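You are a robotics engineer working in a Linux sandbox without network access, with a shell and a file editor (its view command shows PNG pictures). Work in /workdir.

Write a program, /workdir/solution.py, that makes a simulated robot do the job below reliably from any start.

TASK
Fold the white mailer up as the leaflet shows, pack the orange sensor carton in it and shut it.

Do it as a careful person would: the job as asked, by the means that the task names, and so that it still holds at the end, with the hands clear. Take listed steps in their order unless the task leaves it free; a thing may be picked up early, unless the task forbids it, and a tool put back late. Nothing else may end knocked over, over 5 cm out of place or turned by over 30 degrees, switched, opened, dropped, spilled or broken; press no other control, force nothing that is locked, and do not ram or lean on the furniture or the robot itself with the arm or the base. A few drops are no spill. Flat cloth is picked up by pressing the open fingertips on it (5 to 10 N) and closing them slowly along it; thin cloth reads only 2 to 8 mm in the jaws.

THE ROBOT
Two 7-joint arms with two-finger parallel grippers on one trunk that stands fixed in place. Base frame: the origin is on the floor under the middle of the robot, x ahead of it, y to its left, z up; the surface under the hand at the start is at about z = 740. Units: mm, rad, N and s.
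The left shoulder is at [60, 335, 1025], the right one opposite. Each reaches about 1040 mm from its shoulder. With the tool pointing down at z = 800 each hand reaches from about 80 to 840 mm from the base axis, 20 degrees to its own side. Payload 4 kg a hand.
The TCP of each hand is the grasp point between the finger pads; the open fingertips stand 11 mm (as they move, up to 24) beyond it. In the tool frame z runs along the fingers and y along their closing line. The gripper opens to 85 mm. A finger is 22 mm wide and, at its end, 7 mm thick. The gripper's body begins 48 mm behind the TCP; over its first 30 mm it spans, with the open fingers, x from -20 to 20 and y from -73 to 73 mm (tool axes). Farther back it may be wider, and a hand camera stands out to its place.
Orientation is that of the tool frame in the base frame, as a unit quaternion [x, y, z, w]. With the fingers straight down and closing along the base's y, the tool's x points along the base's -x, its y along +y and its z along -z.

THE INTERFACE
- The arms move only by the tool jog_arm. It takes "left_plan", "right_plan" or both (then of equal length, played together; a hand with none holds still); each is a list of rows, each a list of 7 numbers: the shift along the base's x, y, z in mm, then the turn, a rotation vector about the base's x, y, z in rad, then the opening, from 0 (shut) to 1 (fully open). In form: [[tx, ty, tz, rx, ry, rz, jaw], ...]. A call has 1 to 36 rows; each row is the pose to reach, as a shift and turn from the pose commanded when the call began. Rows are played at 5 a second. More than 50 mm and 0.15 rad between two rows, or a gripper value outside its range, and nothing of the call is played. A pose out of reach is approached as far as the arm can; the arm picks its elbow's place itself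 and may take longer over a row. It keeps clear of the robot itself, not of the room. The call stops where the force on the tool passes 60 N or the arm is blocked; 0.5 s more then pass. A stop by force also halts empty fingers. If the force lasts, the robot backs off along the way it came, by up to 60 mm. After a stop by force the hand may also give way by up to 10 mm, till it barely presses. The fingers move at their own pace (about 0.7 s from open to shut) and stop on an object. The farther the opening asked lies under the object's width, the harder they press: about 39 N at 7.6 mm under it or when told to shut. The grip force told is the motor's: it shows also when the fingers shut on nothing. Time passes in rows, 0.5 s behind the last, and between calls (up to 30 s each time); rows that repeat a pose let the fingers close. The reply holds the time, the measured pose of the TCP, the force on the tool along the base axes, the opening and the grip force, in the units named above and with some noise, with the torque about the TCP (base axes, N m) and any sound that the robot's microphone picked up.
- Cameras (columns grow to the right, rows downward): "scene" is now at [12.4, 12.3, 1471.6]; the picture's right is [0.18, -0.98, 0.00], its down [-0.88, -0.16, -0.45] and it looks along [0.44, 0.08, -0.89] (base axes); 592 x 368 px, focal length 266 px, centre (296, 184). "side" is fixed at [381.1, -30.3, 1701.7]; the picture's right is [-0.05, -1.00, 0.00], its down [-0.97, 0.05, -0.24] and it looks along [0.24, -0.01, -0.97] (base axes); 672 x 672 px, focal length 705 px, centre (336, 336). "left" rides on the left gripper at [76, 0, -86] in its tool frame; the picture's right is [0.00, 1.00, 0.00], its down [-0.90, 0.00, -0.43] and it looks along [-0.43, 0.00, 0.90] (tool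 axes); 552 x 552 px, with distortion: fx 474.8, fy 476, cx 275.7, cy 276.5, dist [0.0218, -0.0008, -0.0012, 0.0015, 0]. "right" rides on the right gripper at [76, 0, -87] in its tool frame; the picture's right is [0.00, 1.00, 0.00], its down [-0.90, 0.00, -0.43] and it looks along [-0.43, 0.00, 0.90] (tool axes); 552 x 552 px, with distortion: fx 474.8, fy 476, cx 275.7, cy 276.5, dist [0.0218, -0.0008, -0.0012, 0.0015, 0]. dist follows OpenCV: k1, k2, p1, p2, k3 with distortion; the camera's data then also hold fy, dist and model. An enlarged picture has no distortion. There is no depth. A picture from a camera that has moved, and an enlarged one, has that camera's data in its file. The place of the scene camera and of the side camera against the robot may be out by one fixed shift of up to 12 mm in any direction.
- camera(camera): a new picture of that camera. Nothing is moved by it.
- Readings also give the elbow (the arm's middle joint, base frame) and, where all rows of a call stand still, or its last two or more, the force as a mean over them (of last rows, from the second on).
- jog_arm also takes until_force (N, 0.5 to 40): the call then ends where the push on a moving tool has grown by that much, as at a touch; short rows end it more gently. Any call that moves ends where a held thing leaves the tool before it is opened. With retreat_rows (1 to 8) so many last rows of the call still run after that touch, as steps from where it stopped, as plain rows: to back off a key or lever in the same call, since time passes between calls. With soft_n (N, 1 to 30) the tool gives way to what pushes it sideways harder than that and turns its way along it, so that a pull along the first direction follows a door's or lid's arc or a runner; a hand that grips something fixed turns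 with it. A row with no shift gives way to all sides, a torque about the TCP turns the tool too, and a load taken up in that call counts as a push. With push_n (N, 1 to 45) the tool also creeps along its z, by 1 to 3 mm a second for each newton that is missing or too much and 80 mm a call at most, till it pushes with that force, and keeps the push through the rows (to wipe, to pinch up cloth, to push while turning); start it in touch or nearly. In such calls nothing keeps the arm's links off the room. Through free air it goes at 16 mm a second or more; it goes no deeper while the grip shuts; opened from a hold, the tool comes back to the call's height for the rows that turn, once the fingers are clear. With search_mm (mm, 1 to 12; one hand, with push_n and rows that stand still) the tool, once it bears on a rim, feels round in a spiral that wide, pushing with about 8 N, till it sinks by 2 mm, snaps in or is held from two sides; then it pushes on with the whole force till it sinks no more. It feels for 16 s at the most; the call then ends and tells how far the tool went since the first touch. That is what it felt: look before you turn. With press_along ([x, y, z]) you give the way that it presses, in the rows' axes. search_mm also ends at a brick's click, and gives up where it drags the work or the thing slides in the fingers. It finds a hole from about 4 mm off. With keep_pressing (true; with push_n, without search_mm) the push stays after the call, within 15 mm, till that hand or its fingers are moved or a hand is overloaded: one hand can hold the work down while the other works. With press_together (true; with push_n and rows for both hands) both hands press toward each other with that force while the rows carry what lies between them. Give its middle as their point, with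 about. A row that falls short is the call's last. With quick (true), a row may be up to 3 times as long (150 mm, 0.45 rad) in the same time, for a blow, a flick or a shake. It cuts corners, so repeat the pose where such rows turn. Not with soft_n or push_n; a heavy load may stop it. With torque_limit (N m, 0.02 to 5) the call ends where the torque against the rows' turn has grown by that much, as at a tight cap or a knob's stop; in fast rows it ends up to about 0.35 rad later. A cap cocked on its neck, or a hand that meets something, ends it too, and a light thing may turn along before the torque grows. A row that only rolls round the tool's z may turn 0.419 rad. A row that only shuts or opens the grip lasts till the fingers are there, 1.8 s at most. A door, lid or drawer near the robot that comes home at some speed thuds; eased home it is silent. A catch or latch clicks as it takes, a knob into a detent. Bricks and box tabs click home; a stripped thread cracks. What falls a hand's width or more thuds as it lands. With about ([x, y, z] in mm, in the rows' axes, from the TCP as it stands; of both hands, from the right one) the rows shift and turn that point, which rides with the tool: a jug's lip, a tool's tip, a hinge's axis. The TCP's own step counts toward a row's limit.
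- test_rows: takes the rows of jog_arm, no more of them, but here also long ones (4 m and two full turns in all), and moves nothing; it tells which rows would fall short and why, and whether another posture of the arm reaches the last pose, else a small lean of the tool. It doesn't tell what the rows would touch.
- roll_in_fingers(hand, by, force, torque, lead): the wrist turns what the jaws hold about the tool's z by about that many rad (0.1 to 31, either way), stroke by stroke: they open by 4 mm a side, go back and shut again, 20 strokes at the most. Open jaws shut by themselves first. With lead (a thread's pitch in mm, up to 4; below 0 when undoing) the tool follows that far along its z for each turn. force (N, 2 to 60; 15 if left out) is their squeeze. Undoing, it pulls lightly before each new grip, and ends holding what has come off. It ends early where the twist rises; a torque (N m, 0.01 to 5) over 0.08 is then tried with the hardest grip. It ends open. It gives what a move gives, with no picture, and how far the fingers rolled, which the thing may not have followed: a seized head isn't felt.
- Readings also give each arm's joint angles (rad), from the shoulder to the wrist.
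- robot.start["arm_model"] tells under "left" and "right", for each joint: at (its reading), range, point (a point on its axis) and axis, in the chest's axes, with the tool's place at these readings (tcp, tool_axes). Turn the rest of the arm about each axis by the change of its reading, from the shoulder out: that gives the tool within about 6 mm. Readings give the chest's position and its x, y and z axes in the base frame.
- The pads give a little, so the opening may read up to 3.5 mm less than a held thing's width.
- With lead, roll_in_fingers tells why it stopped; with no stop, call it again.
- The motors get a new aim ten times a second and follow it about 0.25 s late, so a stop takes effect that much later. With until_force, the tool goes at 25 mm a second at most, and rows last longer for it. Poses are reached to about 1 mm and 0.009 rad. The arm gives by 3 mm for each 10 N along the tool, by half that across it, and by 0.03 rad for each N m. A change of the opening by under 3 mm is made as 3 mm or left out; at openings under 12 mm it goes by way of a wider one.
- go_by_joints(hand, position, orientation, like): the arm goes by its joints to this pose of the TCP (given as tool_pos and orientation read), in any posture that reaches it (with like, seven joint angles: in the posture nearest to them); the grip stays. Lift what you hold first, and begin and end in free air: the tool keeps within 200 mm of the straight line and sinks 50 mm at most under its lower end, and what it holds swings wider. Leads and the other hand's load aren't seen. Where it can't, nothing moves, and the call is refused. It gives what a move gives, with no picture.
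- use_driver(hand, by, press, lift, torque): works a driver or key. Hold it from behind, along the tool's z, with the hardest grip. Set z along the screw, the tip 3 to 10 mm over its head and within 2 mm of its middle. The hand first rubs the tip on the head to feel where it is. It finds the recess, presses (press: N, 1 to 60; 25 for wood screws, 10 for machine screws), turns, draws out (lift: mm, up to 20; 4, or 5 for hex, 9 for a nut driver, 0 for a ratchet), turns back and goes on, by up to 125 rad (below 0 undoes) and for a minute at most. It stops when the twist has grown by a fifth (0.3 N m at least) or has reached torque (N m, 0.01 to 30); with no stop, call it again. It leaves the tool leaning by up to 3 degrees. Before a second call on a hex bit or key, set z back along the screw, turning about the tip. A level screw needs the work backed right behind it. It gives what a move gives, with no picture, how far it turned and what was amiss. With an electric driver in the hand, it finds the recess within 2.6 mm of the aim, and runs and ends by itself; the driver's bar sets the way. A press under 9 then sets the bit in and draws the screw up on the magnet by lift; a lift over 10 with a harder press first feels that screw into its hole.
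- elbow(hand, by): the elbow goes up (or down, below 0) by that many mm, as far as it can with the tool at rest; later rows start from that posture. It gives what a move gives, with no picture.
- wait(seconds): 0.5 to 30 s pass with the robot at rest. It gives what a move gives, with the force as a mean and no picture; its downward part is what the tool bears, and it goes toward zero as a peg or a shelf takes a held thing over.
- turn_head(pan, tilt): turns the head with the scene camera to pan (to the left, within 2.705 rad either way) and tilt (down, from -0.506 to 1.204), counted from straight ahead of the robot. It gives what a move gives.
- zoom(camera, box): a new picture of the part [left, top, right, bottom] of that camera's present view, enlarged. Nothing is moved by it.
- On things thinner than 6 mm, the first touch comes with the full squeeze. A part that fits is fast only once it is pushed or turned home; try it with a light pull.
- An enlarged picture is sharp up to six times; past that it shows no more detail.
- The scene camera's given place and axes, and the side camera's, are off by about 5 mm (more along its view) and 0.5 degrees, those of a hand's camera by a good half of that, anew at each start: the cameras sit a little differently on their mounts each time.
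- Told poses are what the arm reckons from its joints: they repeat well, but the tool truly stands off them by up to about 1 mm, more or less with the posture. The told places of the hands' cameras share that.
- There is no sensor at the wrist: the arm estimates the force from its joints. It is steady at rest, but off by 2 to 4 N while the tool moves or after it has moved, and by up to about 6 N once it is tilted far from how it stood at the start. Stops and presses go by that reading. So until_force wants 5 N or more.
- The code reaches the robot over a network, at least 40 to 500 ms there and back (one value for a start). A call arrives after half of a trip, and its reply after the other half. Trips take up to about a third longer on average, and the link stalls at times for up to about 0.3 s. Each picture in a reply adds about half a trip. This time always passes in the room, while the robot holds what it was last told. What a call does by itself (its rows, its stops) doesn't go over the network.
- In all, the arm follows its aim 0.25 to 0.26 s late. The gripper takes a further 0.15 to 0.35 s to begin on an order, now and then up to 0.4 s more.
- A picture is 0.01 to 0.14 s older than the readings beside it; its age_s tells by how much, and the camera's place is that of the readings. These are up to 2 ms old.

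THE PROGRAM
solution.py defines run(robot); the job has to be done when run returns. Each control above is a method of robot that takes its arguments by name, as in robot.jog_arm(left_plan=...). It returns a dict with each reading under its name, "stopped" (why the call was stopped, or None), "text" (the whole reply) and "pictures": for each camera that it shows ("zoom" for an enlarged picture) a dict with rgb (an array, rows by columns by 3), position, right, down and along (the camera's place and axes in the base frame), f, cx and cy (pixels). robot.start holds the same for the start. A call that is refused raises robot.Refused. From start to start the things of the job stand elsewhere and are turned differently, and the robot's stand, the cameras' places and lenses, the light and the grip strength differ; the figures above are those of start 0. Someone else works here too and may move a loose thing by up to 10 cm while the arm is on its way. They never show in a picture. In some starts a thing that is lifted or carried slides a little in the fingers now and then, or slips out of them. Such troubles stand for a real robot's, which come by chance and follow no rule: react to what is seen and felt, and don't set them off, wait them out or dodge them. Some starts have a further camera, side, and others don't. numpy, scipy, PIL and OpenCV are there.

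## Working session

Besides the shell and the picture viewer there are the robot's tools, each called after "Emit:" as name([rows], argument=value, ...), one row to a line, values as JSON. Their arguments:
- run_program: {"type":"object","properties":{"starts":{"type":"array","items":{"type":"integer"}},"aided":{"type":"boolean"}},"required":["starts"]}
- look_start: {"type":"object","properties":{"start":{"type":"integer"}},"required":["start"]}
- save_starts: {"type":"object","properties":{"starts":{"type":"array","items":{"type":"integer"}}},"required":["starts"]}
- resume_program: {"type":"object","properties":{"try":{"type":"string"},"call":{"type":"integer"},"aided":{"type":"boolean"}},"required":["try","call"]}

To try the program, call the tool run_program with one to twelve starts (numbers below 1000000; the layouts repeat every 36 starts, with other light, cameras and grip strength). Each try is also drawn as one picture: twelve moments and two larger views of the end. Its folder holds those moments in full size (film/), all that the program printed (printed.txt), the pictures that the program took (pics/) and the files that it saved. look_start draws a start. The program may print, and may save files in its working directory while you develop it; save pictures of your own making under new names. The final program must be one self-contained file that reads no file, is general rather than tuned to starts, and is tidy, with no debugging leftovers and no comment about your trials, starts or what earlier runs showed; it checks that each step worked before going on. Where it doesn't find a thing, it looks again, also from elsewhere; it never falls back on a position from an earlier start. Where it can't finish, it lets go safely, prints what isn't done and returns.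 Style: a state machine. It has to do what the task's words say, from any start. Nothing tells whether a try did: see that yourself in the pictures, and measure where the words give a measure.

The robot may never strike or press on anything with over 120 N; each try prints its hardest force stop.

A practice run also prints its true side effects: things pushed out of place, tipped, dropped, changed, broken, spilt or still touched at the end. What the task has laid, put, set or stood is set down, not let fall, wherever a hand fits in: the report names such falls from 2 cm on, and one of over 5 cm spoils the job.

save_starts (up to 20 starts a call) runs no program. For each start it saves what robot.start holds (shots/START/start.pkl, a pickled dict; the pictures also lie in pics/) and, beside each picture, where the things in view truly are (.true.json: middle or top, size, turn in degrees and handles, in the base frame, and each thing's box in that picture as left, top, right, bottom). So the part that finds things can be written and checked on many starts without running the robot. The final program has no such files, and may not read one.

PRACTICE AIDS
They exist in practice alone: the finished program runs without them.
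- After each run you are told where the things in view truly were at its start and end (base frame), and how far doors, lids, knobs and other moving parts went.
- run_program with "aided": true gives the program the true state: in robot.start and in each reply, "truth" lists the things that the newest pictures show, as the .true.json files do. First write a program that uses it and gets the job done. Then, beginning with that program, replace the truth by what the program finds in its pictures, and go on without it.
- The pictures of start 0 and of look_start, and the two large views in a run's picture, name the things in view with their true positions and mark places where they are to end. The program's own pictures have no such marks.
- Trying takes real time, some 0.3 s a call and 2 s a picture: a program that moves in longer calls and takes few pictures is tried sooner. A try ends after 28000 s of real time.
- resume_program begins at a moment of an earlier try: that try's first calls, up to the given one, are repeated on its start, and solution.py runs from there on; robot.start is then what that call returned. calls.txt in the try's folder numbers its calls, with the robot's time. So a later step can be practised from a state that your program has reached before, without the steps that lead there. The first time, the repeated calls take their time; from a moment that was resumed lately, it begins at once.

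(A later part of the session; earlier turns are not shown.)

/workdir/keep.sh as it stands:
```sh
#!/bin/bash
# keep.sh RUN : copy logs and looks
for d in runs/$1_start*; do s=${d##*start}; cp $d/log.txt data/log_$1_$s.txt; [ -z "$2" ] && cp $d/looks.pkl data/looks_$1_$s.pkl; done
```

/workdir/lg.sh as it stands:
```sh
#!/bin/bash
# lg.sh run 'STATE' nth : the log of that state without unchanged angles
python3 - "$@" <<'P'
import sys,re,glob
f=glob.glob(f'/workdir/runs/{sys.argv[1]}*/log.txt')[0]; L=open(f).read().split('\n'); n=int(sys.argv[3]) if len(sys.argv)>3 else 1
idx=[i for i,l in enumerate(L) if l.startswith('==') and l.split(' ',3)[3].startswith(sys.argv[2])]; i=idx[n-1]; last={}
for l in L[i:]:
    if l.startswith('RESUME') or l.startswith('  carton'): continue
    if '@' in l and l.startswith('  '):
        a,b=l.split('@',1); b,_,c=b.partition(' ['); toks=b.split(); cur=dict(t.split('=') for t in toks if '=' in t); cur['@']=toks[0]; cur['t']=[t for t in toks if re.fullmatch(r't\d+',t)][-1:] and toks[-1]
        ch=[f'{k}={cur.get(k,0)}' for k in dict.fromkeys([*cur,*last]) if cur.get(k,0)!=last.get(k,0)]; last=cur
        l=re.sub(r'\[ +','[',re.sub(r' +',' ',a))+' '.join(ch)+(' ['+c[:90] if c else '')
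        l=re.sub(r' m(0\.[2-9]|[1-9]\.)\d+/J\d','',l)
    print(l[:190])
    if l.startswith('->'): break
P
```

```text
truly, at the start (base frame, mm): white mailer middle [586.0, -159.0, 741.0], turned 43.0 degrees; orange sensor carton middle [481.0, 122.0, 754.0], turned 68.0 degrees; white mailer inside top [583.0, -156.0, 743.0], turned 43.0 degrees; white mailer left front ear middle [561.0, -289.0, 741.0], turned to -0.0 degrees (shut 90.0, open 0.0); white mailer left inner wall middle [457.0, -280.0, 741.0], turned to -0.0 degrees (shut 90.0, open 0.0); white mailer left wall top middle [479.0, -259.0, 741.0], turned to -0.0 degrees (shut 90.0, open 0.0); white mailer left outer wall middle [502.0, -238.0, 741.0], turned to -0.0 degrees (shut 90.0, open 0.0); white mailer front wall middle [640.0, -216.0, 741.0], turned to 0.0 degrees (shut 90.0, open 0.0); white mailer left back ear middle [455.0, -176.0, 741.0], turned to 0.0 degrees (shut 90.0, open 0.0); white mailer tuck flap middle [429.0, 9.0, 741.0], turned to -0.0 degrees (shut 90.0, open 0.0); white mailer right lid wing middle [549.0, 22.0, 741.0], turned to 0.0 degrees (shut 90.0, open 0.0); white mailer lid middle [479.0, -45.0, 741.0], turned to -0.0 degrees (shut 90.0, open 0.0); white mailer back wall middle [532.0, -101.0, 741.0], turned to -0.0 degrees (shut 90.0, open 0.0); white mailer right back ear middle [611.0, -29.0, 741.0], turned to 0.0 degrees (shut 90.0, open 0.0); white mailer left lid wing middle [408.0, -111.0, 741.0], turned to 0.0 degrees (shut 90.0, open 0.0); white mailer right front ear middle [718.0, -142.0, 741.0], turned to -0.0 degrees (shut 90.0, open 0.0)
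truly, at the end (base frame, mm): white mailer middle [448.0, -48.0, 741.0], turned -89.0 degrees; orange sensor carton middle [628.0, 297.0, 754.0], turned 68.0 degrees; white mailer inside top [452.0, -48.0, 743.0], turned -89.0 degrees; white mailer right lid wing middle [514.0, -144.0, 846.0], turned to -1.0 degrees (shut 90.0, open 0.0); white mailer right inner wall middle [450.0, -170.0, 793.0], turned to 8.0 degrees (shut 90.0, open 0.0); white mailer right wall top middle [450.0, -185.0, 767.0], turned to 88.6 degrees (shut 90.0, open 0.0); white mailer right outer wall middle [450.0, -161.0, 753.0], turned to 24.1 degrees (shut 90.0, open 0.0); white mailer right front ear middle [420.0, -133.0, 768.0], turned to 90.4 degrees (shut 90.0, open 0.0); white mailer tuck flap middle [502.0, -47.0, 912.0], turned to 52.0 degrees (shut 90.0, open 0.0); white mailer left inner wall middle [446.0, 92.0, 812.0], turned to 24.8 degrees (shut 90.0, open 0.0); white mailer right back ear middle [481.0, -132.0, 770.0], turned to 91.3 degrees (shut 90.0, open 0.0); white mailer left lid wing middle [510.0, 50.0, 846.0], turned to 0.3 degrees (shut 90.0, open 0.0); white mailer left wall top middle [446.0, 81.0, 784.0], turned to 1.1 degrees (shut 90.0, open 0.0); white mailer lid middle [512.0, -47.0, 846.0], turned to -1.9 degrees (shut 90.0, open 0.0); white mailer left outer wall middle [446.0, 60.0, 761.0], turned to 46.1 degrees (shut 90.0, open 0.0); white mailer front wall middle [396.0, -49.0, 769.0], turned to 89.1 degrees (shut 90.0, open 0.0)
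truly, parts that move: white mailer left front ear turns from 90 (shut) to 0 (open) degrees: -0 at the start, -50.8 to 172 on the way, 89.5 at the end; white mailer left inner wall turns from 90 (shut) to 0 (open) degrees: -0 at the start, -0 to 76 on the way, 24.8 at the end; white mailer left wall top turns from 90 (shut) to 0 (open) degrees: -0 at the start, -2.5 to 11.8 on the way, 1.1 at the end; white mailer left outer wall turns from 90 (shut) to 0 (open) degrees: -0 at the start, -0.2 to 88.6 on the way, 46.1 at the end; white mailer front wall turns from 90 (shut) to 0 (open) degrees: 0 at the start, 0 to 154.4 on the way, 89.1 at the end; white mailer left back ear turns from 90 (shut) to 0 (open) degrees: 0 at the start, -33.9 to 172 on the way, 92.1 at the end; white mailer tuck flap turns from 90 (shut) to 0 (open) degrees: -0 at the start, -51.3 to 89.5 on the way, 52 at the end; white mailer right lid wing turns from 90 (shut) to 0 (open) degrees: 0 at the start, -3.2 to 0.4 on the way, -1 at the end
Setback while trying to roll a side wall over into its slot: the tab did not click home
Setback while trying to roll a side wall over into its slot: stopped in row 3 (right hand): the force on the tool passed its limit at 70 N (the readings are from after the stop)
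Setback while trying to roll a side wall over into its slot: the tab did not click home
Setback while trying to roll a side wall over into its slot: the tab did not click home
Setback while trying to roll a side wall over into its slot: the tab did not click home
Setback while trying to raise a side wall: the fingers don't have the side wall
Setback while trying to raise a side wall: the fingers don't have the side wall
Setback while trying to raise a side wall: the fingers don't have the side wall
Setback while trying to raise a side wall: the fingers don't have the side wall
Not done: raise a side wall; roll a side wall over into its slot; pack the carton; bend the wings and the tuck flap; shut the lid
t=1282 RAISE_SIDE 1 {'RAISE_SIDE(1,)': 6, 'LOCK_SIDE(1,)': 5} @448,-48,-89.0 fr=89 ba=84 li=-2 tu=52 Lfe=90 Lbe=92 Lo=46 Li=25 Rfe=90 Rbe=91 Ro=24 Rr=89 Ri=8

start 128: the program ran to its end; ended at 1190 s after 473 calls; force stops 0; side effects: none; picture: runs/056_start128/film.png
truly, at the start (base frame, mm): white mailer middle [480.0, -85.0, 741.0], turned 169.0 degrees; orange sensor carton middle [577.0, 75.0, 754.0], turned -162.0 degrees; white mailer inside top [480.0, -89.0, 743.0], turned 169.0 degrees; white mailer front wall middle [495.0, -8.0, 741.0], turned to 0.0 degrees (shut 90.0, open 0.0); white mailer left front ear middle [600.0, -29.0, 741.0], turned to -0.0 degrees (shut 90.0, open 0.0); white mailer right front ear middle [390.0, 12.0, 741.0], turned to -0.0 degrees (shut 90.0, open 0.0); white mailer lid middle [451.0, -238.0, 741.0], turned to -0.0 degrees (shut 90.0, open 0.0); white mailer left lid wing middle [546.0, -257.0, 741.0], turned to 0.0 degrees (shut 90.0, open 0.0); white mailer tuck flap middle [437.0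, -311.0, 741.0], turned to -0.0 degrees (shut 90.0, open 0.0); white mailer back wall middle [465.0, -163.0, 741.0], turned to -0.0 degrees (shut 90.0, open 0.0); white mailer left outer wall middle [594.0, -107.0, 741.0], turned to -0.0 degrees (shut 90.0, open 0.0); white mailer left back ear middle [571.0, -181.0, 741.0], turned to 0.0 degrees (shut 90.0, open 0.0); white mailer right lid wing middle [355.0, -221.0, 741.0], turned to 0.0 degrees (shut 90.0, open 0.0); white mailer right outer wall middle [366.0, -63.0, 741.0], turned to -0.0 degrees (shut 90.0, open 0.0); white mailer left wall top middle [625.0, -113.0, 741.0], turned to -0.0 degrees (shut 90.0, open 0.0); white mailer right wall top middle [336.0, -57.0, 741.0], turned to -0.0 degrees (shut 90.0, open 0.0)
truly, at the end (base frame, mm): white mailer middle [427.0, -31.0, 741.0], turned -86.0 degrees; orange sensor carton middle [425.0, -22.0, 757.0], turned 94.0 degrees; white mailer inside top [431.0, -30.0, 743.0], turned -86.0 degrees; blue patch lead middle [462.0, -513.0, 742.0]; blue plug middle [563.0, -490.0, 746.0], turned -90.0 degrees; green patch lead middle [462.0, -599.0, 742.0]; blue plug middle [587.0, -534.0, 746.0], turned -90.0 degrees; green plug middle [563.0, -576.0, 746.0], turned -90.0 degrees; white mailer right wall top middle [434.0, -116.0, 796.0], turned to 93.4 degrees (shut 90.0, open 0.0); white mailer right outer wall middle [434.0, -119.0, 769.0], turned to 89.5 degrees (shut 90.0, open 0.0); white mailer right front ear middle [404.0, -118.0, 768.0], turned to 89.4 degrees (shut 90.0, open 0.0); white mailer right inner wall middle [433.0, -112.0, 769.0], turned to 85.8 degrees (shut 90.0, open 0.0); white mailer right back ear middle [462.0, -113.0, 767.0],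 turned to 89.4 degrees (shut 90.0, open 0.0); white mailer right lid wing middle [433.0, -103.0, 775.0], turned to 103.1 degrees (shut 90.0, open 0.0); green plug middle [587.0, -620.0, 746.0], turned -90.0 degrees; yellow patch lead middle [462.0, -686.0, 742.0]
truly, parts that move: white mailer front wall turns from 90 (shut) to 0 (open) degrees: 0 at the start, 0 to 154.4 on the way, 89.2 at the end; white mailer left front ear turns from 90 (shut) to 0 (open) degrees: -0 at the start, -51 to 172 on the way, 89.4 at the end; white mailer right front ear turns from 90 (shut) to 0 (open) degrees: -0 at the start, -51 to 172 on the way, 89.4 at the end; white mailer lid turns from 90 (shut) to 0 (open) degrees: -0 at the start, -9.5 to 91.4 on the way, 91.4 at the end; white mailer left lid wing turns from 90 (shut) to 0 (open) degrees: 0 at the start, -0.2 to 172 on the way, 103.2 at the end; white mailer tuck flap turns from 90 (shut) to 0 (open) degrees: -0 at the start, -51.3 to 116.4 on the way, 88.1 at the end; white mailer back wall turns from 90 (shut) to 0 (open) degrees: -0 at the start, -0.1 to 150.3 on the way, 91.2 at the end; white mailer left outer wall turns from 90 (shut) to 0 (open) degrees: -0 at the start, -0 to 90.6 on the way, 89.5 at the end
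The carton is packed and the mailer is shut.
t=1190 SHUT {} @427,-31,-86.0 fr=89 ba=91 li=91 tu=88 Lfe=89 Lbe=89 Lo=90 Lr=93 Li=87 Lw=103 Rfe=89 Rbe=89 Ro=90 Rr=93 Ri=86 Rw=103

start 131: the program ran to its end; ended at 1226 s after 494 calls; force stops 2, the hardest at 66 N; side effects: none; picture: runs/056_start131/film.png
truly, at the start (base frame, mm): white mailer middle [392.0, -133.0, 741.0], turned -73.0 degrees; orange sensor carton middle [514.0, 99.0, 754.0], turned 1.0 degrees; white mailer inside top [396.0, -131.0, 743.0], turned -73.0 degrees; white mailer right wall top middle [435.0, -273.0, 741.0], turned to -0.0 degrees (shut 90.0, open 0.0); white mailer right inner wall middle [444.0, -302.0, 741.0], turned to -0.0 degrees (shut 90.0, open 0.0); white mailer right outer wall middle [426.0, -243.0, 741.0], turned to -0.0 degrees (shut 90.0, open 0.0); white mailer right back ear middle [498.0, -212.0, 741.0], turned to 0.0 degrees (shut 90.0, open 0.0); white mailer left back ear middle [435.0, -7.0, 741.0], turned to 0.0 degrees (shut 90.0, open 0.0); white mailer left lid wing middle [514.0, 6.0, 741.0], turned to 0.0 degrees (shut 90.0, open 0.0); white mailer right front ear middle [349.0, -258.0, 741.0], turned to -0.0 degrees (shut 90.0, open 0.0); white mailer left inner wall middle [340.0, 37.0, 741.0], turned to -0.0 degrees (shut 90.0, open 0.0); white mailer left wall top middle [349.0, 8.0, 741.0], turned to -0.0 degrees (shut 90.0, open 0.0); white mailer right lid wing middle [571.0, -179.0, 741.0], turned to 0.0 degrees (shut 90.0, open 0.0); white mailer left outer wall middle [358.0, -22.0, 741.0], turned to -0.0 degrees (shut 90.0, open 0.0); white mailer back wall middle [468.0, -109.0, 741.0], turned to -0.0 degrees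 (shut 90.0, open 0.0); white mailer front wall middle [317.0, -156.0, 741.0], turned to 0.0 degrees (shut 90.0, open 0.0)
truly, at the end (base frame, mm): white mailer middle [434.0, -24.0, 741.0], turned -87.0 degrees; orange sensor carton middle [665.0, 163.0, 754.0], turned -2.0 degrees; white mailer inside top [438.0, -24.0, 743.0], turned -87.0 degrees; blue patch lead middle [462.0, -513.0, 742.0]; blue plug middle [563.0, -490.0, 746.0], turned -90.0 degrees; white mailer right lid wing middle [505.0, -117.0, 846.0], turned to -1.1 degrees (shut 90.0, open 0.0); white mailer right inner wall middle [440.0, -137.0, 800.0], turned to -7.4 degrees (shut 90.0, open 0.0); green patch lead middle [462.0, -599.0, 742.0]; white mailer right wall top middle [440.0, -155.0, 776.0], turned to 97.9 degrees (shut 90.0, open 0.0); blue plug middle [587.0, -534.0, 746.0], turned -90.0 degrees; white mailer left inner wall middle [427.0, 114.0, 812.0], turned to 26.2 degrees (shut 90.0, open 0.0); green plug middle [563.0, -576.0, 746.0], turned -90.0 degrees; white mailer left lid wing middle [495.0, 76.0, 846.0], turned to 0.3 degrees (shut 90.0, open 0.0); white mailer right outer wall middle [440.0, -135.0, 757.0], turned to 34.8 degrees (shut 90.0, open 0.0); white mailer left wall top middle [428.0, 105.0, 784.0], turned to 1.1 degrees (shut 90.0, open 0.0); white mailer right front ear middle [407.0, -110.0, 769.0], turned to 89.5 degrees (shut 90.0, open 0.0)
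truly, parts that move: white mailer right wall top turns from 90 (shut) to 0 (open) degrees: -0 at the start, -8.5 to 163.5 on the way, 97.9 at the end; white mailer right inner wall turns from 90 (shut) to 0 (open) degrees: -0 at the start, -54.8 to 129.9 on the way, -7.4 at the end; white mailer right outer wall turns from 90 (shut) to 0 (open) degrees: -0 at the start, -0.2 to 91.4 on the way, 34.8 at the end; white mailer right back ear turns from 90 (shut) to 0 (open) degrees: 0 at the start, -34.2 to 172 on the way, 91.3 at the end; white mailer left back ear turns from 90 (shut) to 0 (open) degrees: 0 at the start, -34.2 to 172 on the way, 89.9 at the end; white mailer left lid wing turns from 90 (shut) to 0 (open) degrees: 0 at the start, 0 to 0.6 on the way, 0.3 at the end; white mailer right front ear turns from 90 (shut) to 0 (open) degrees: -0 at the start, -39.4 to 172 on the way, 89.5 at the end; white mailer left inner wall turns from 90 (shut) to 0 (open) degrees: -0 at the start, -0 to 82.6 on the way, 26.2 at the end
Setback while trying to put the carton out of the way: the fingers don't have the carton
Setback while trying to roll a side wall over into its slot: the tab did not click home
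Setback while trying to roll a side wall over into its slot: stopped in row 3 (right hand): the force on the tool passed its limit at 66 N (the readings are from after the stop)
Setback while trying to roll a side wall over into its slot: the tab did not click home
Setback while trying to roll a side wall over into its slot: the tab did not click home
Setback while trying to roll a side wall over into its slot: stopped in row 3 (right hand): the force on the tool passed its limit at 66 N (the readings are from after the stop)
Not done: roll a side wall over into its slot; pack the carton; bend the wings and the tuck flap; shut the lid
t=1224 LOCK_SIDE 1 {'PARK()': 2, 'LOCK_SIDE(1,)': 6} @434,-24,-87.0 fr=86 ba=82 tu=49 Lfe=90 Lbe=90 Lo=46 Li=26 Rfe=90 Rbe=91 Ro=35 Rr=98 Ri=-7

start 132: the program ran to its end; ended at 801 s after 313 calls; force stops 0; side effects: none; picture: runs/056_start132/film.png
truly, at the start (base frame, mm): white mailer middle [539.0, 4.0, 741.0], turned 66.0 degrees; orange sensor carton middle [444.0, 228.0, 754.0], turned 163.0 degrees; white mailer inside top [535.0, 6.0, 743.0], turned 66.0 degrees; white mailer left front ear middle [566.0, -125.0, 741.0], turned to -0.0 degrees (shut 90.0, open 0.0); white mailer left wall top middle [479.0, -130.0, 741.0], turned to -0.0 degrees (shut 90.0, open 0.0); white mailer left outer wall middle [492.0, -102.0, 741.0], turned to -0.0 degrees (shut 90.0, open 0.0); white mailer left inner wall middle [467.0, -158.0, 741.0], turned to -0.0 degrees (shut 90.0, open 0.0); white mailer right lid wing middle [434.0, 156.0, 741.0], turned to 0.0 degrees (shut 90.0, open 0.0); white mailer left back ear middle [424.0, -63.0, 741.0], turned to 0.0 degrees (shut 90.0, open 0.0); white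 mailer right back ear middle [511.0, 134.0, 741.0], turned to 0.0 degrees (shut 90.0, open 0.0); white mailer front wall middle [611.0, -28.0, 741.0], turned to 0.0 degrees (shut 90.0, open 0.0); white mailer right inner wall middle [610.0, 166.0, 741.0], turned to -0.0 degrees (shut 90.0, open 0.0); white mailer right wall top middle [598.0, 139.0, 741.0], turned to -0.0 degrees (shut 90.0, open 0.0); white mailer right outer wall middle [585.0, 110.0, 741.0], turned to -0.0 degrees (shut 90.0, open 0.0); white mailer back wall middle [466.0, 36.0, 741.0], turned to -0.0 degrees (shut 90.0, open 0.0); white mailer left lid wing middle [356.0, -21.0, 741.0], turned to 0.0 degrees (shut 90.0, open 0.0)
truly, at the end (base frame, mm): white mailer middle [413.0, 11.0, 741.0], turned -91.0 degrees; orange sensor carton middle [554.0, 367.0, 754.0], turned 164.0 degrees; white mailer inside top [417.0, 11.0, 743.0], turned -91.0 degrees; white mailer left inner wall middle [415.0, 148.0, 813.0], turned to 25.1 degrees (shut 90.0, open 0.0); white mailer right inner wall middle [411.0, -126.0, 813.0], turned to 25.5 degrees (shut 90.0, open 0.0); white mailer left lid wing middle [495.0, 107.0, 843.0], turned to 0.3 degrees (shut 90.0, open 0.0); white mailer left wall top middle [415.0, 139.0, 785.0], turned to 1.4 degrees (shut 90.0, open 0.0); white mailer right lid wing middle [492.0, -87.0, 843.0], turned to 0.4 degrees (shut 90.0, open 0.0); white mailer right wall top middle [411.0, -117.0, 784.0], turned to 1.3 degrees (shut 90.0, open 0.0); white mailer left outer wall middle [415.0, 118.0, 762.0], turned to 47.7 degrees (shut 90.0, open 0.0); white mailer left back ear middle [480.0, 117.0, 764.0], turned to -14.7 degrees (shut 90.0, open 0.0); white mailer left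 front ear middle [358.0, 97.0, 776.0], turned to 90.8 degrees (shut 90.0, open 0.0); white mailer right outer wall middle [411.0, -96.0, 762.0], turned to 47.1 degrees (shut 90.0, open 0.0); white mailer tuck flap middle [506.0, 10.0, 915.0], turned to 5.3 degrees (shut 90.0, open 0.0); white mailer right back ear middle [451.0, -74.0, 774.0], turned to 91.0 degrees (shut 90.0, open 0.0); white mailer right front ear middle [355.0, -73.0, 776.0], turned to 89.5 degrees (shut 90.0, open 0.0)
truly, parts that move: white mailer left front ear turns from 90 (shut) to 0 (open) degrees: -0 at the start, -0 to 163.1 on the way, 90.8 at the end; white mailer left wall top turns from 90 (shut) to 0 (open) degrees: -0 at the start, -1.8 to 10.3 on the way, 1.4 at the end; white mailer left outer wall turns from 90 (shut) to 0 (open) degrees: -0 at the start, -2.5 to 89.2 on the way, 47.7 at the end; white mailer left inner wall turns from 90 (shut) to 0 (open) degrees: -0 at the start, -0 to 83 on the way, 25.1 at the end; white mailer right lid wing turns from 90 (shut) to 0 (open) degrees: 0 at the start, 0 to 0.5 on the way, 0.4 at the end; white mailer left back ear turns from 90 (shut) to 0 (open) degrees: 0 at the start, -32 to 0.2 on the way, -14.7 at the end; white mailer right back ear turns from 90 (shut) to 0 (open) degrees: 0 at the start, -32 to 172 on the way, 91 at the end; white mailer front wall turns from 90 (shut) to 0 (open) degrees: 0 at the start, 0 to 90 on the way, 41 at the end
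Setback while trying to roll a side wall over into its slot: the fingers don't have the front wall
Setback while trying to roll a side wall over into its slot: the fingers don't have the front wall
Setback while trying to roll a side wall over into its slot: the fingers don't have the front wall
Setback while trying to roll a side wall over into its slot: the fingers don't have the front wall
Setback while trying to roll a side wall over into its slot: the fingers don't have the front wall
Not done: roll a side wall over into its slot; pack the carton; bend the wings and the tuck flap; shut the lid
t=800 LOCK_SIDE 1 {'LOCK_SIDE(1,)': 6} @413,11,-91.0 fr=41 ba=70 li=8 tu=5 Lfe=91 Lbe=-15 Lo=48 Li=25 Rfe=90 Rbe=91 Ro=47 Ri=26

start 134: the program ran to its end; ended at 804 s after 241 calls; force stops 0; side effects: mailer on the floor; picture: runs/056_start134/film.png
truly, at the start (base frame, mm): white mailer middle [590.0, -76.0, 741.0], turned -143.0 degrees; orange sensor carton middle [374.0, 71.0, 754.0], turned 21.0 degrees; white mailer inside top [593.0, -79.0, 743.0], turned -143.0 degrees; white mailer right lid wing middle [607.0, -260.0, 741.0], turned to 0.0 degrees (shut 90.0, open 0.0); white mailer left front ear middle [630.0, 50.0, 741.0], turned to -0.0 degrees (shut 90.0, open 0.0); white mailer right back ear middle [551.0, -202.0, 741.0], turned to 0.0 degrees (shut 90.0, open 0.0); white mailer front wall middle [543.0, -13.0, 741.0], turned to 0.0 degrees (shut 90.0, open 0.0); white mailer right inner wall middle [449.0, -182.0, 741.0], turned to -0.0 degrees (shut 90.0, open 0.0); white mailer right wall top middle [473.0, -164.0, 741.0], turned to -0.0 degrees (shut 90.0, open 0.0); white mailer right outer wall middle [497.0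, -145.0, 741.0], turned to -0.0 degrees (shut 90.0, open 0.0); white mailer left outer wall middle [683.0, -6.0, 741.0], turned to -0.0 degrees (shut 90.0, open 0.0); white mailer lid middle [684.0, -201.0, 741.0], turned to -0.0 degrees (shut 90.0, open 0.0); white mailer left wall top middle [708.0, 12.0, 741.0], turned to -0.0 degrees (shut 90.0, open 0.0); white mailer tuck flap middle [728.0, -260.0, 741.0], turned to -0.0 degrees (shut 90.0, open 0.0); white mailer right front ear middle [458.0, -78.0, 741.0], turned to -0.0 degrees (shut 90.0, open 0.0); white mailer back wall middle [638.0, -139.0, 741.0], turned to -0.0 degrees (shut 90.0, open 0.0)
truly, at the end (base frame, mm): white mailer middle [216.0, 320.0, 1.0], turned 139.0 degrees; orange sensor carton middle [605.0, 357.0, 754.0], turned 35.0 degrees
truly, parts that move: white mailer right lid wing turns from 90 (shut) to 0 (open) degrees: 0 at the start, 0 to 0.6 on the way, 0.5 at the end; white mailer left front ear turns from 90 (shut) to 0 (open) degrees: -0 at the start, -49.8 to -0 on the way, -24.7 at the end; white mailer right back ear turns from 90 (shut) to 0 (open) degrees: 0 at the start, -39.1 to 172 on the way, 92.4 at the end; white mailer front wall turns from 90 (shut) to 0 (open) degrees: 0 at the start, 0 to 154.1 on the way, 84.3 at the end; white mailer right inner wall turns from 90 (shut) to 0 (open) degrees: -0 at the start, -0 to -0 on the way, -0 at the end; white mailer right wall top turns from 90 (shut) to 0 (open) degrees: -0 at the start, -0 to 0.1 on the way, 0.1 at the end; white mailer right outer wall turns from 90 (shut) to 0 (open) degrees: -0 at the start, -0 to 0.9 on the way, 0.2 at the end; white mailer left outer wall turns from 90 (shut) to 0 (open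) degrees: -0 at the start, -0.1 to 1 on the way, 0.6 at the end
Setback while trying to see how the mailer stands: the mailer is not to be made out
Setback while trying to see how the mailer stands: the mailer is not to be made out
Setback while trying to see how the mailer stands: the mailer is not to be made out
Setback while trying to see how the mailer stands: the mailer is not to be made out
Setback while trying to lift a flap: the mailer is no longer where it was
Setback while trying to see how the mailer stands: the mailer is not to be made out
Setback while trying to see how the mailer stands: the mailer is not to be made out
Setback while trying to see how the mailer stands: the mailer is not to be made out
Setback while trying to see how the mailer stands: the mailer is not to be made out
Setback while trying to see how the mailer stands: the mailer is not to be made out
Not done: see how the mailer stands; lift a flap; slide the mailer into reach; fold the ears in; raise a side wall; roll a side wall over into its slot; pack the carton; bend the wings and the tuck flap; shut the lid
t=804 LIFT front {"LIFT('front',)": 2, 'INSPECT()': 6} @216,320,139.0 fr=84 ba=80 li=7 tu=62 Lfe=-25 Lbe=-14 Rfe=91 Rbe=92

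start 135: the program ran to its end; ended at 1221 s after 470 calls; force stops 0; side effects: none; picture: runs/056_start135/film.png
truly, at the start (base frame, mm): white mailer middle [484.0, -140.0, 741.0], turned 35.0 degrees; orange sensor carton middle [580.0, 130.0, 754.0], turned -137.0 degrees; white mailer inside top [481.0, -136.0, 743.0], turned 35.0 degrees; white mailer right lid wing middle [472.0, 45.0, 741.0], turned to 0.0 degrees (shut 90.0, open 0.0); white mailer right back ear middle [526.0, -14.0, 741.0], turned to 0.0 degrees (shut 90.0, open 0.0); white mailer left front ear middle [441.0, -265.0, 741.0], turned to -0.0 degrees (shut 90.0, open 0.0); white mailer front wall middle [529.0, -204.0, 741.0], turned to 0.0 degrees (shut 90.0, open 0.0); white mailer right inner wall middle [628.0, -37.0, 741.0], turned to -0.0 degrees (shut 90.0, open 0.0); white mailer right wall top middle [604.0, -55.0, 741.0], turned to -0.0 degrees (shut 90.0, open 0.0); white mailer left outer wall middle [389.0, -207.0, 741.0], turned to -0.0 degrees (shut 90.0, open 0.0); white mailer right outer wall middle [578.0, -72.0, 741.0], turned to -0.0 degrees (shut 90.0, open 0.0); white mailer lid middle [393.0, -12.0, 741.0], turned to -0.0 degrees (shut 90.0, open 0.0); white mailer left wall top middle [364.0, -225.0, 741.0], turned to -0.0 degrees (shut 90.0, open 0.0); white mailer tuck flap middle [350.0, 48.0, 741.0], turned to -0.0 degrees (shut 90.0, open 0.0); white mailer left inner wall middle [340.0, -242.0, 741.0], turned to -0.0 degrees (shut 90.0, open 0.0); white mailer back wall middle [438.0, -75.0, 741.0], turned to -0.0 degrees (shut 90.0, open 0.0)
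truly, at the end (base frame, mm): white mailer middle [434.0, -26.0, 741.0], turned -89.0 degrees; orange sensor carton middle [434.0, -15.0, 757.0], turned -90.0 degrees; white mailer inside top [438.0, -26.0, 743.0], turned -89.0 degrees; blue patch lead middle [462.0, -513.0, 742.0]; blue plug middle [563.0, -490.0, 746.0], turned -90.0 degrees; green patch lead middle [462.0, -599.0, 742.0]; blue plug middle [587.0, -534.0, 746.0], turned -90.0 degrees; green plug middle [563.0, -576.0, 746.0], turned -90.0 degrees; white mailer right wall top middle [434.0, -111.0, 796.0], turned to 91.9 degrees (shut 90.0, open 0.0); white mailer right outer wall middle [434.0, -115.0, 769.0], turned to 89.5 degrees (shut 90.0, open 0.0); white mailer right front ear middle [405.0, -112.0, 768.0], turned to 89.4 degrees (shut 90.0, open 0.0); white mailer right inner wall middle [434.0, -108.0, 770.0], turned to 87.4 degrees (shut 90.0, open 0.0); white mailer right back ear middle [463.0, -111.0, 767.0], turned to 89.4 degrees (shut 90.0, open 0.0); white mailer right lid wing middle [435.0, -99.0, 775.0], turned to 103.2 degrees (shut 90.0, open 0.0); green plug middle [587.0, -620.0, 746.0], turned -90.0 degrees; yellow patch lead middle [462.0, -686.0, 742.0]
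truly, parts that move: white mailer right lid wing turns from 90 (shut) to 0 (open) degrees: 0 at the start, -1.2 to 172 on the way, 103.2 at the end; white mailer right back ear turns from 90 (shut) to 0 (open) degrees: 0 at the start, -34.2 to 172 on the way, 89.4 at the end; white mailer left front ear turns from 90 (shut) to 0 (open) degrees: -0 at the start, -48.2 to 172 on the way, 89.4 at the end; white mailer front wall turns from 90 (shut) to 0 (open) degrees: 0 at the start, 0 to 153.6 on the way, 89.3 at the end; white mailer right inner wall turns from 90 (shut) to 0 (open) degrees: -0 at the start, -0 to 110.2 on the way, 87.4 at the end; white mailer right wall top turns from 90 (shut) to 0 (open) degrees: -0 at the start, -2.5 to 94.6 on the way, 91.9 at the end; white mailer left outer wall turns from 90 (shut) to 0 (open) degrees: -0 at the start, -0.1 to 90.6 on the way, 89.5 at the end; white mailer right outer wall turns from 90 (shut) to 0 (open) degrees: -0 at the start, -0 to 90.8 on the way, 89.5 at the end
Setback while trying to put the carton out of the way: the fingers don't have the carton any more
The carton is packed and the mailer is shut.
t=1220 SHUT {'PARK()': 2} @434,-26,-89.0 fr=89 ba=91 li=91 tu=88 Lfe=89 Lbe=89 Lo=90 Lr=93 Li=86 Lw=103 Rfe=89 Rbe=89 Ro=90 Rr=92 Ri=87 Rw=103

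start 136: the program ran to its end; ended at 1201 s after 478 calls; force stops 0; side effects: none; picture: runs/056_start136/film.png
truly, at the start (base frame, mm): white mailer middle [541.0, -94.0, 741.0], turned -95.0 degrees; orange sensor carton middle [611.0, 171.0, 754.0], turned -140.0 degrees; white mailer inside top [545.0, -95.0, 743.0], turned -95.0 degrees; white mailer right outer wall middle [531.0, -210.0, 741.0], turned to -0.0 degrees (shut 90.0, open 0.0); white mailer left inner wall middle [556.0, 82.0, 741.0], turned to -0.0 degrees (shut 90.0, open 0.0); white mailer right wall top middle [528.0, -241.0, 741.0], turned to -0.0 degrees (shut 90.0, open 0.0); white mailer right front ear middle [454.0, -195.0, 741.0], turned to -0.0 degrees (shut 90.0, open 0.0); white mailer right inner wall middle [526.0, -271.0, 741.0], turned to -0.0 degrees (shut 90.0, open 0.0); white mailer left wall top middle [554.0, 52.0, 741.0], turned to -0.0 degrees (shut 90.0, open 0.0); white mailer right back ear middle [609.0, -208.0, 741.0], turned to 0.0 degrees (shut 90.0, open 0.0); white mailer front wall middle [463.0, -88.0, 741.0], turned to 0.0 degrees (shut 90.0, open 0.0); white mailer left outer wall middle [551.0, 21.0, 741.0], turned to -0.0 degrees (shut 90.0, open 0.0); white mailer left front ear middle [473.0, 19.0, 741.0], turned to -0.0 degrees (shut 90.0, open 0.0); white mailer back wall middle [620.0, -101.0, 741.0], turned to -0.0 degrees (shut 90.0, open 0.0); white mailer right lid wing middle [689.0, -205.0, 741.0], turned to 0.0 degrees (shut 90.0, open 0.0); white mailer left back ear middle [628.0, 6.0, 741.0], turned to 0.0 degrees (shut 90.0, open 0.0)
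truly, at the end (base frame, mm): white mailer middle [442.0, -27.0, 741.0], turned -90.0 degrees; orange sensor carton middle [441.0, -18.0, 764.0], turned 90.0 degrees; white mailer inside top [446.0, -27.0, 743.0], turned -90.0 degrees; white mailer right wall top middle [441.0, -112.0, 796.0], turned to 92.0 degrees (shut 90.0, open 0.0); white mailer right outer wall middle [441.0, -115.0, 769.0], turned to 89.5 degrees (shut 90.0, open 0.0); white mailer right front ear middle [412.0, -111.0, 768.0], turned to 89.4 degrees (shut 90.0, open 0.0); white mailer right inner wall middle [441.0, -108.0, 770.0], turned to 87.2 degrees (shut 90.0, open 0.0); white mailer right lid wing middle [442.0, -99.0, 775.0], turned to 103.1 degrees (shut 90.0, open 0.0); white mailer left wall top middle [443.0, 59.0, 796.0], turned to 92.5 degrees (shut 90.0, open 0.0); white mailer left outer wall middle [443.0, 62.0, 769.0], turned to 89.5 degrees (shut 90.0, open 0.0); white mailer left front ear middle [413.0, 59.0, 768.0], turned to 89.4 degrees (shut 90.0, open 0.0); white mailer left inner wall middle [443.0, 55.0, 770.0], turned to 86.8 degrees (shut 90.0, open 0.0); white mailer left back ear middle [471.0, 58.0, 767.0], turned to 89.4 degrees (shut 90.0, open 0.0); white mailer left lid wing middle [443.0, 46.0, 775.0], turned to 103.2 degrees (shut 90.0, open 0.0); white mailer lid middle [443.0, -27.0, 794.0], turned to 91.4 degrees (shut 90.0, open 0.0)
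truly, parts that move: white mailer right outer wall turns from 90 (shut) to 0 (open) degrees: -0 at the start, -0.2 to 90.9 on the way, 89.5 at the end; white mailer left inner wall turns from 90 (shut) to 0 (open) degrees: -0 at the start, -0 to 109.2 on the way, 86.8 at the end; white mailer right wall top turns from 90 (shut) to 0 (open) degrees: -0 at the start, -2.5 to 95.7 on the way, 92 at the end; white mailer right front ear turns from 90 (shut) to 0 (open) degrees: -0 at the start, -50.7 to 172 on the way, 89.4 at the end; white mailer right inner wall turns from 90 (shut) to 0 (open) degrees: -0 at the start, -0 to 110.3 on the way, 87.2 at the end; white mailer left wall top turns from 90 (shut) to 0 (open) degrees: -0 at the start, -2.4 to 94.8 on the way, 92.5 at the end; white mailer right back ear turns from 90 (shut) to 0 (open) degrees: 0 at the start, -30.1 to 172 on the way, 89.4 at the end; white mailer front wall turns from 90 (shut) to 0 (open) degrees: 0 at the start, 0 to 154.3 on the way, 89.3 at the end
Setback while trying to put the carton out of the way: the fingers don't have the carton
The carton is packed and the mailer is shut.
t=1200 SHUT {'PARK()': 2} @442,-27,-90.0 fr=89 ba=91 li=91 tu=88 Lfe=89 Lbe=89 Lo=90 Lr=92 Li=87 Lw=103 Rfe=89 Rbe=89 Ro=90 Rr=92 Ri=87 Rw=103
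```

```bash
cd /workdir && ./keep.sh 056; ./lg.sh 056_start119 "FOLD_EARS" 1; ./lg.sh 056_start134 "FOLD_EARS" 1 | head -40
```

```text
== 170 391 FOLD_EARS 1
 171 402 L(-1 -2 -1|0.0) R(0 -1 1|30.0) l[-57 -7 107] fr=91 ba=91 li=9 tu=-3 Lfe=-22 Lbe=-19 Rfe=-22 Rbe=-19 @=435,-39,-89.0 t=t0
 172 403 L(-2 -1 1|0.0) R(0 -0 0|30.0) l[-22 -8 92] li=10 @=436,-42,-90.0
  glance err 0.7,0.1,0.4 {} share 0.98 views 1 cpu 0.1
 174 405 L(-1 -2 4|0.0) R(0 -1 1|30.0) l[-21 -7 4] fr=85 ba=46 li=58 tu=109 Lbe=-6 Rbe=-6 @=445,-47,-88.0
 175 406 L(-6 3 25|0.0) R(-0 -1 1|30.0) l[-21 -8 3] ba=47 tu=110
  glance err 0.1,-0.2,-0.2 {ba:(93,47),li:(10,58),tu:(-1,110),Lbe:(-19,-6),Rbe:(-19,-6)} share 0.81 views 1 cpu 0.1
 177 411 L(-6 3 25|0.0) R(-4 -2 2|12.2) r[150 -102 56] ba=48 li=56 tu=112
 178 413 L(-5 3 25|0.0) R(-4 1 -0|31.9) r[116 -96 23] ba=49 li=55 tu=113 Rfe=-13
 179 417 L(-5 3 24|0.0) R(-3 -2 3|35.0) r[87 -46 28] fr=87 ba=50 li=54 tu=114 Lbe=-7 Rfe=96 Rbe=-7 @=446,-47,-88.0
 180 418 L(-5 3 24|0.0) R(-2 -0 0|21.3) r[64 -44 28] Rfe=143
 181 421 L(-5 3 24|0.0) R(1 -1 4|6.8) r[59 -50 28] fr=88 Rfe=172
 182 424 L(-4 3 24|0.0) R(-1 3 0|31.9) r[152 -43 24] fr=86 tu=115 Rfe=94 @=446,-48,-88.0
 183 426 L(-4 2 24|0.0) R(-4 2 -0|12.2) r[150 102 55] 
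 184 428 L(-4 3 24|0.0) R(-1 1 1|31.9) r[113 96 24] ba=53 li=50 tu=118 Lbe=-8 Rbe=16 @=446,-47,-88.0
 185 431 L(-4 3 24|0.0) R(-3 -3 0|35.3) r[86 46 28] ba=57 li=45 Lbe=-9 Rbe=100 @=447,-47,-87.0
 186 433 L(-2 3 24|0.0) R(-3 -3 3|20.9) r[62 43 29] ba=60 li=31 Lbe=-10 Rbe=168 @=448,-46,-87.0
 187 435 L(-2 3 24|0.0) R(-6 1 -0|3.4) r[57 50 29] ba=57 li=30 Lbe=-9 Rbe=163
 188 438 L(-2 3 24|0.0) R(-3 1 1|31.9) r[150 42 24] ba=69 Lbe=-13 Rbe=91
== 188 438 WITHDRAW
 189 440 L(-2 3 24|0.0) R(-3 2 -0|31.9) r[225 42 68] tu=72
 190 442 L(0 -2 -1|0.0) R(-3 2 0|31.9) l[-39 -24 85] ba=70 li=26 tu=63 @=440,14,-89.0 t=t17
 191 446 L(-0 -2 -1|30.0) R(-1 1 1|28.9) l[-415 -11 261] r[341 -30 258] tu=62 @=385,381,67.0 t=t15
 192 448 L(-1 -2 -1|30.0) R(-1 1 -1|28.9) l[-447 -10 276] r[353 -35 277] li=25 @=386,415,81.0 t=t12
== 192 448 INSPECT
 193 451 L(-1 -2 -1|30.0) R(-0 -2 1|85.1) r[92 24 299] @=382,403,79.0 t=t16
  mailer err -77.2,-90.4,145.4 {ba:(98,70),li:(10,25),tu:(-1,62),Rfe:(111,94)} hand share 0.55,0.54,0.57 views 1 cpu 10.0
 195 465 L(-1 -2 -0|30.0) R(-1 2 3|29.6) l[-448 -10 277] r[352 -36 277] @=382,403,80.0
  mailer FAILED [0.01, 0.03, 0.03, 0.04, 0.46, 0.45, 0.47, 0.51, 0.57, 0.62, 0.59, 0.62]
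SETBACK the mailer is not to be made out
== 199 465 INSPECT
 200 497 L(-1 -1 0|85.1) R(0 0 1|29.6) l[-92 30 299] @=150,851,-36.0 t=t0 ['heard: thud, thud']
  mailer FAILED [0.01, 0.02, 0.02, 0.05, 0.35, 0.31, 0.36, 0.33, 0.47, 0.54, 0.48, 0.54]
SETBACK the mailer is not to be made out
== 201 497 WITHDRAW
 202 529 L(-0 -3 -0|30.0) R(-1 1 1|29.6) l[-448 -10 276] r[352 -36 276] 
== 202 529 INSPECT
 203 533 L(-1 -3 -1|30.0) R(-0 -1 2|85.1) r[93 25 299] 
  mailer FAILED [0.03, 0.01, 0.01, 0.03, 0.58, 0.5, 0.55, 0.56, 0.57, 0.65, 0.58, 0.57]
SETBACK the mailer is not to be made out
== 204 533 WITHDRAW
 205 566 L(-1 -3 0|30.0) R(-1 0 1|29.6) l[-447 -10 277] r[353 -36 276] 
== 205 566 INSPECT
  mailer err 1019.0,-206.3,-6.9 {fr:(128,86),ba:(117,70),li:(16,25),tu:(0,62),Lfe:(20,-22),Lbe:(-37,-13),Li:(8,1),Rfe:(-14,94),Rbe:(4,91),Ri:(13,0),Rw:(116,0)} share 0.63,0.62,0.58 views 4 c
->  FOLD_EARS 1 @853,85,-42.9 fr=128 ba=117 li=16 Lfe=20 Lbe=-37 Li=8 Rfe=-14 Rbe=4 Ro=5 Ri=13 Rw=116 
== 169 422 FOLD_EARS 1
 170 432 L(-3 1 -0|0.0) R(0 0 -1|29.9) l[-52 -6 106] fr=92 ba=91 li=9 tu=-3 Lfe=-25 Lbe=-18 Rfe=-25 Rbe=-18 @=419,20,-90.0 t=t0
 171 433 L(-2 1 2|0.0) R(0 0 -1|29.9) l[-21 -7 93] ba=90 li=10 @=421,15,-91.0
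  glance err -0.1,0.2,0.2 {} share 0.97 views 1 cpu 0.1
 173 436 L(-4 2 6|0.0) R(0 0 -1|29.9) l[-23 -9 4] fr=88 ba=60 li=42 tu=125 Lbe=-10 Rbe=-10 @=429,11,-89.0
 174 437 L(-7 5 24|0.0) R(0 0 -1|29.9) l[-23 -9 3] 
  glance err -0.1,0.7,-0.6 {ba:(93,60),li:(11,42),tu:(-1,125),Lbe:(-18,-10),Rbe:(-18,-10)} share 0.83 views 1 cpu 0.1
 176 442 L(-6 5 25|0.0) R(-1 -1 -0|11.9) r[237 -80 132] ba=71 li=22 tu=70 Lbe=-14 Rbe=-14
 177 446 L(-5 4 25|0.0) R(-0 -2 -0|11.9) r[150 -102 55] 
 178 448 L(-5 4 25|0.0) R(-1 -1 -0|32.0) r[113 -96 25] Rfe=-16
 179 451 L(-4 5 24|0.0) R(-0 -3 -0|35.7) r[85 -45 29] m0.12/J7 fr=90 ba=72 Rfe=102 @=431,11,-89.0
 180 453 L(-4 4 24|0.0) R(-0 -2 -0|20.7) r[62 -44 29] m0.10/J7 fr=86 Rfe=146
 181 455 L(-4 4 24|0.0) R(0 -6 0|6.8) r[59 -48 29] m0.12/J7 fr=89 Rfe=172
 182 459 L(-4 4 24|0.0) R(-1 -0 -0|32.0) r[150 -42 25] m0.15/J7 fr=84 Rfe=92
 183 464 L(-4 5 26|0.0) R(-0 -1 0|11.9) r[149 23 105] 
 184 469 L(-4 5 26|0.0) R(-1 -1 0|11.9) r[150 90 105] 
 185 471 L(-4 5 26|0.0) R(-0 -1 0|11.9) r[150 102 54] 
 186 473 L(-4 5 26|0.0) R(-1 -2 0|32.0) r[113 96 26] m0.19/J7 ba=76 Rbe=0
 187 477 L(-4 5 26|0.0) R(-1 -8 1|35.4) r[87 46 29] m0.03/J7 ba=77 li=18 Rbe=95
 188 479 L(-4 8 25|0.0) R(2 -2 0|21.1) r[67 50 30] m0.02/J7 ba=91 Rfe=91 Rbe=129 @=432,16,-85.0 li=0 ['stopped in row 6 (right hand): the held thing left the tool; the commanded pose is now 
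 189 480 L(-4 8 25|0.0) R(8 -8 3|22.1) r[67 50 30] m0.02/J7 Rbe=127
 190 482 L(-4 8 26|0.0) R(8 -11 4|6.5) r[64 56 29] m0.05/J7 ba=92 li=-3 Rbe=172 @=431,16,-86.0
 191 486 L(-5 5 24|0.0) R(-0 -1 0|31.6) r[150 41 24] m0.06/J7 ba=86 li=6 Rbe=93 @=429,13,-88.0
== 191 486 WITHDRAW
 192 487 L(-5 5 25|0.0) R(-2 -0 -0|31.6) r[227 41 68] m0.15/J7 li=7 tu=66
 193 489 L(-1 -1 -0|0.0) R(-2 -0 -1|31.6) l[-39 -25 89] ba=80 tu=62 Rbe=92 @=428,71,-92.0 t=t17
 194 494 L(-1 -1 -1|29.9) R(-0 0 -2|31.6) l[-360 -8 261] r[395 -9 258] @=216,320,139.0 t=t0 ['heard: thud, thud']
 195 495 L(-2 0 -1|29.9) R(0 -2 -0|31.6) l[-389 -7 277] r[411 -12 277] 
== 195 495 INSPECT
 196 499 L(-2 1 -1|29.9) R(0 -0 -1|84.7) r[93 27 299] 
  mailer err -130.4,-90.0,84.3 {ba:(124,80),tu:(-1,62),Rfe:(99,91)} hand share 0.48,0.48,0.50 views 1 cpu 10.4
 198 514 L(-3 1 -2|29.9) R(-0 -0 -1|29.6) l[-389 -7 276] r[411 -13 276] 
  mailer FAILED [0.01, 0.01, 0.01, 0.02, 0.41, 0.28, 0.44, 0.35, 0.45, 0.51, 0.58, 0.47]
SETBACK the mailer is not to be made out
== 202 514 INSPECT
 203 547 L(-2 0 -1|84.7) R(-0 -0 -1|29.6) l[-93 28 299] 
  mailer FAILED [0.01, 0.07, 0.01, 0.01, 0.3, 0.27, 0.36, 0.3, 0.57, 0.55, 0.57, 0.44]
SETBACK the mailer is not to be made out
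== 204 547 WITHDRAW
 205 580 L(-2 -0 -1|30.3) R(-0 0 -0|29.6) l[-390 -7 276] r[411 -12 276] 
```

```bash
cd /workdir && grep -h "^->\|SETBACK" data/log_056_132.txt | cut -c1-170; echo; grep -h "^->\|SETBACK" data/log_056_118.txt | cut -c1-170 | head -16
```

```text
->  SURVEY @538,4,66.5  
->  PARK @538,4,66.5  
->  LIFT front @539,6,66.7 fr=49 
->  STEER 0 @411,19,-89.5 fr=51 
->  LIFT tuck @411,19,-89.3 fr=51 tu=47 
->  SWING @410,18,-89.3 fr=51 ba=79 li=8 
->  CREASE 1 @410,19,-89.4 fr=51 ba=114 li=10 tu=110 Lbe=97 Rbe=4 
->  FOLD_EARS 1 @412,11,-90.7 fr=40 ba=111 li=10 tu=110 Lbe=96 Rfe=90 Rbe=92 
->  FOLD_EARS -1 @412,11,-90.8 fr=40 ba=113 li=12 tu=110 Lfe=91 Lbe=96 Rfe=90 Rbe=92 
->  RAISE_SIDE 1 @412,8,-90.8 fr=41 ba=113 li=11 tu=110 Lfe=91 Lbe=96 Rfe=89 Rbe=92 Ro=47 Rr=2 Ri=25 
->  RAISE_SIDE -1 @413,11,-90.6 fr=41 ba=111 li=11 tu=110 Lfe=91 Lbe=96 Lo=48 Li=25 Rfe=89 Rbe=92 Ro=47 Ri=24 
SETBACK the fingers don't have the front wall
->  LOCK_SIDE 1 @413,11,-90.6 fr=41 ba=110 li=10 tu=110 Lfe=91 Lbe=96 Lo=48 Li=25 Rfe=89 Rbe=92 Ro=47 Rr=2 Ri=24 
SETBACK the fingers don't have the front wall
->  LOCK_SIDE 1 @413,11,-90.6 fr=41 ba=110 li=10 tu=110 Lfe=91 Lbe=96 Lo=48 Li=25 Rfe=89 Rbe=92 Ro=47 Rr=2 Ri=24 
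SETBACK the fingers don't have the front wall
->  LOCK_SIDE 1 @413,11,-90.6 fr=41 ba=110 li=11 tu=110 Lfe=91 Lbe=96 Lo=48 Li=25 Rfe=89 Rbe=92 Ro=47 Rr=2 Ri=24 
SETBACK the fingers don't have the front wall
->  LOCK_SIDE 1 @413,11,-90.6 fr=41 ba=110 li=11 tu=110 Lfe=90 Lbe=96 Lo=48 Li=25 Rfe=89 Rbe=92 Ro=47 Rr=2 Ri=24 
SETBACK the fingers don't have the front wall
->  LOCK_SIDE 1 @413,11,-90.6 fr=41 ba=110 li=11 tu=110 Lfe=91 Lbe=96 Lo=48 Li=25 Rfe=89 Rbe=92 Ro=47 Rr=2 Ri=24 

->  SURVEY @532,-161,-24.2  
->  PARK @532,-161,-24.2  
->  LIFT front @534,-160,-24.1 fr=50 
->  STEER 0 @427,-42,-90.1 fr=51 
->  LIFT tuck @427,-42,-90.1 fr=50 tu=47 
->  SWING @425,-41,-90.3 fr=50 ba=78 li=8 tu=-2 
->  CREASE 1 @424,-41,-90.4 fr=50 ba=91 li=8 tu=-2 Lbe=-17 Rbe=-17 
->  CREASE -1 @427,-41,-89.7 fr=90 ba=90 li=8 tu=-2 Lfe=-23 Lbe=-17 Rfe=-23 Rbe=-17 
->  FOLD_EARS 1 @432,-48,-90.1 fr=82 ba=90 li=10 Lfe=-23 Lbe=-14 Rfe=94 Rbe=92 
->  FOLD_EARS -1 @440,-105,-89.7 fr=85 ba=77 li=9 tu=3 Lfe=90 Lbe=91 Rfe=94 Rbe=92 
->  STEER 1 @426,-40,-90.1 fr=89 ba=78 li=8 tu=3 Lfe=90 Lbe=91 Rfe=94 Rbe=92 
->  RAISE_SIDE 1 @428,-41,-90.2 fr=88 ba=79 li=7 tu=3 Lfe=90 Lbe=91 Rfe=94 Rbe=92 Ro=47 Rr=2 Ri=25 
->  RAISE_SIDE -1 @428,-39,-90.0 fr=89 ba=78 li=7 tu=3 Lfe=90 Lbe=91 Lo=47 Lr=2 Li=26 Rfe=94 Rbe=91 Ro=47 Rr=2 Ri=25 
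SETBACK the tab did not click home
->  LOCK_SIDE 1 @431,-41,-89.6 fr=88 ba=80 li=7 tu=3 Lfe=91 Lbe=91 Lo=47 Lr=2 Li=25 Rfe=94 Rbe=91 Ro=49 Rr=54 Ri=54 
SETBACK the tab did not click home
```

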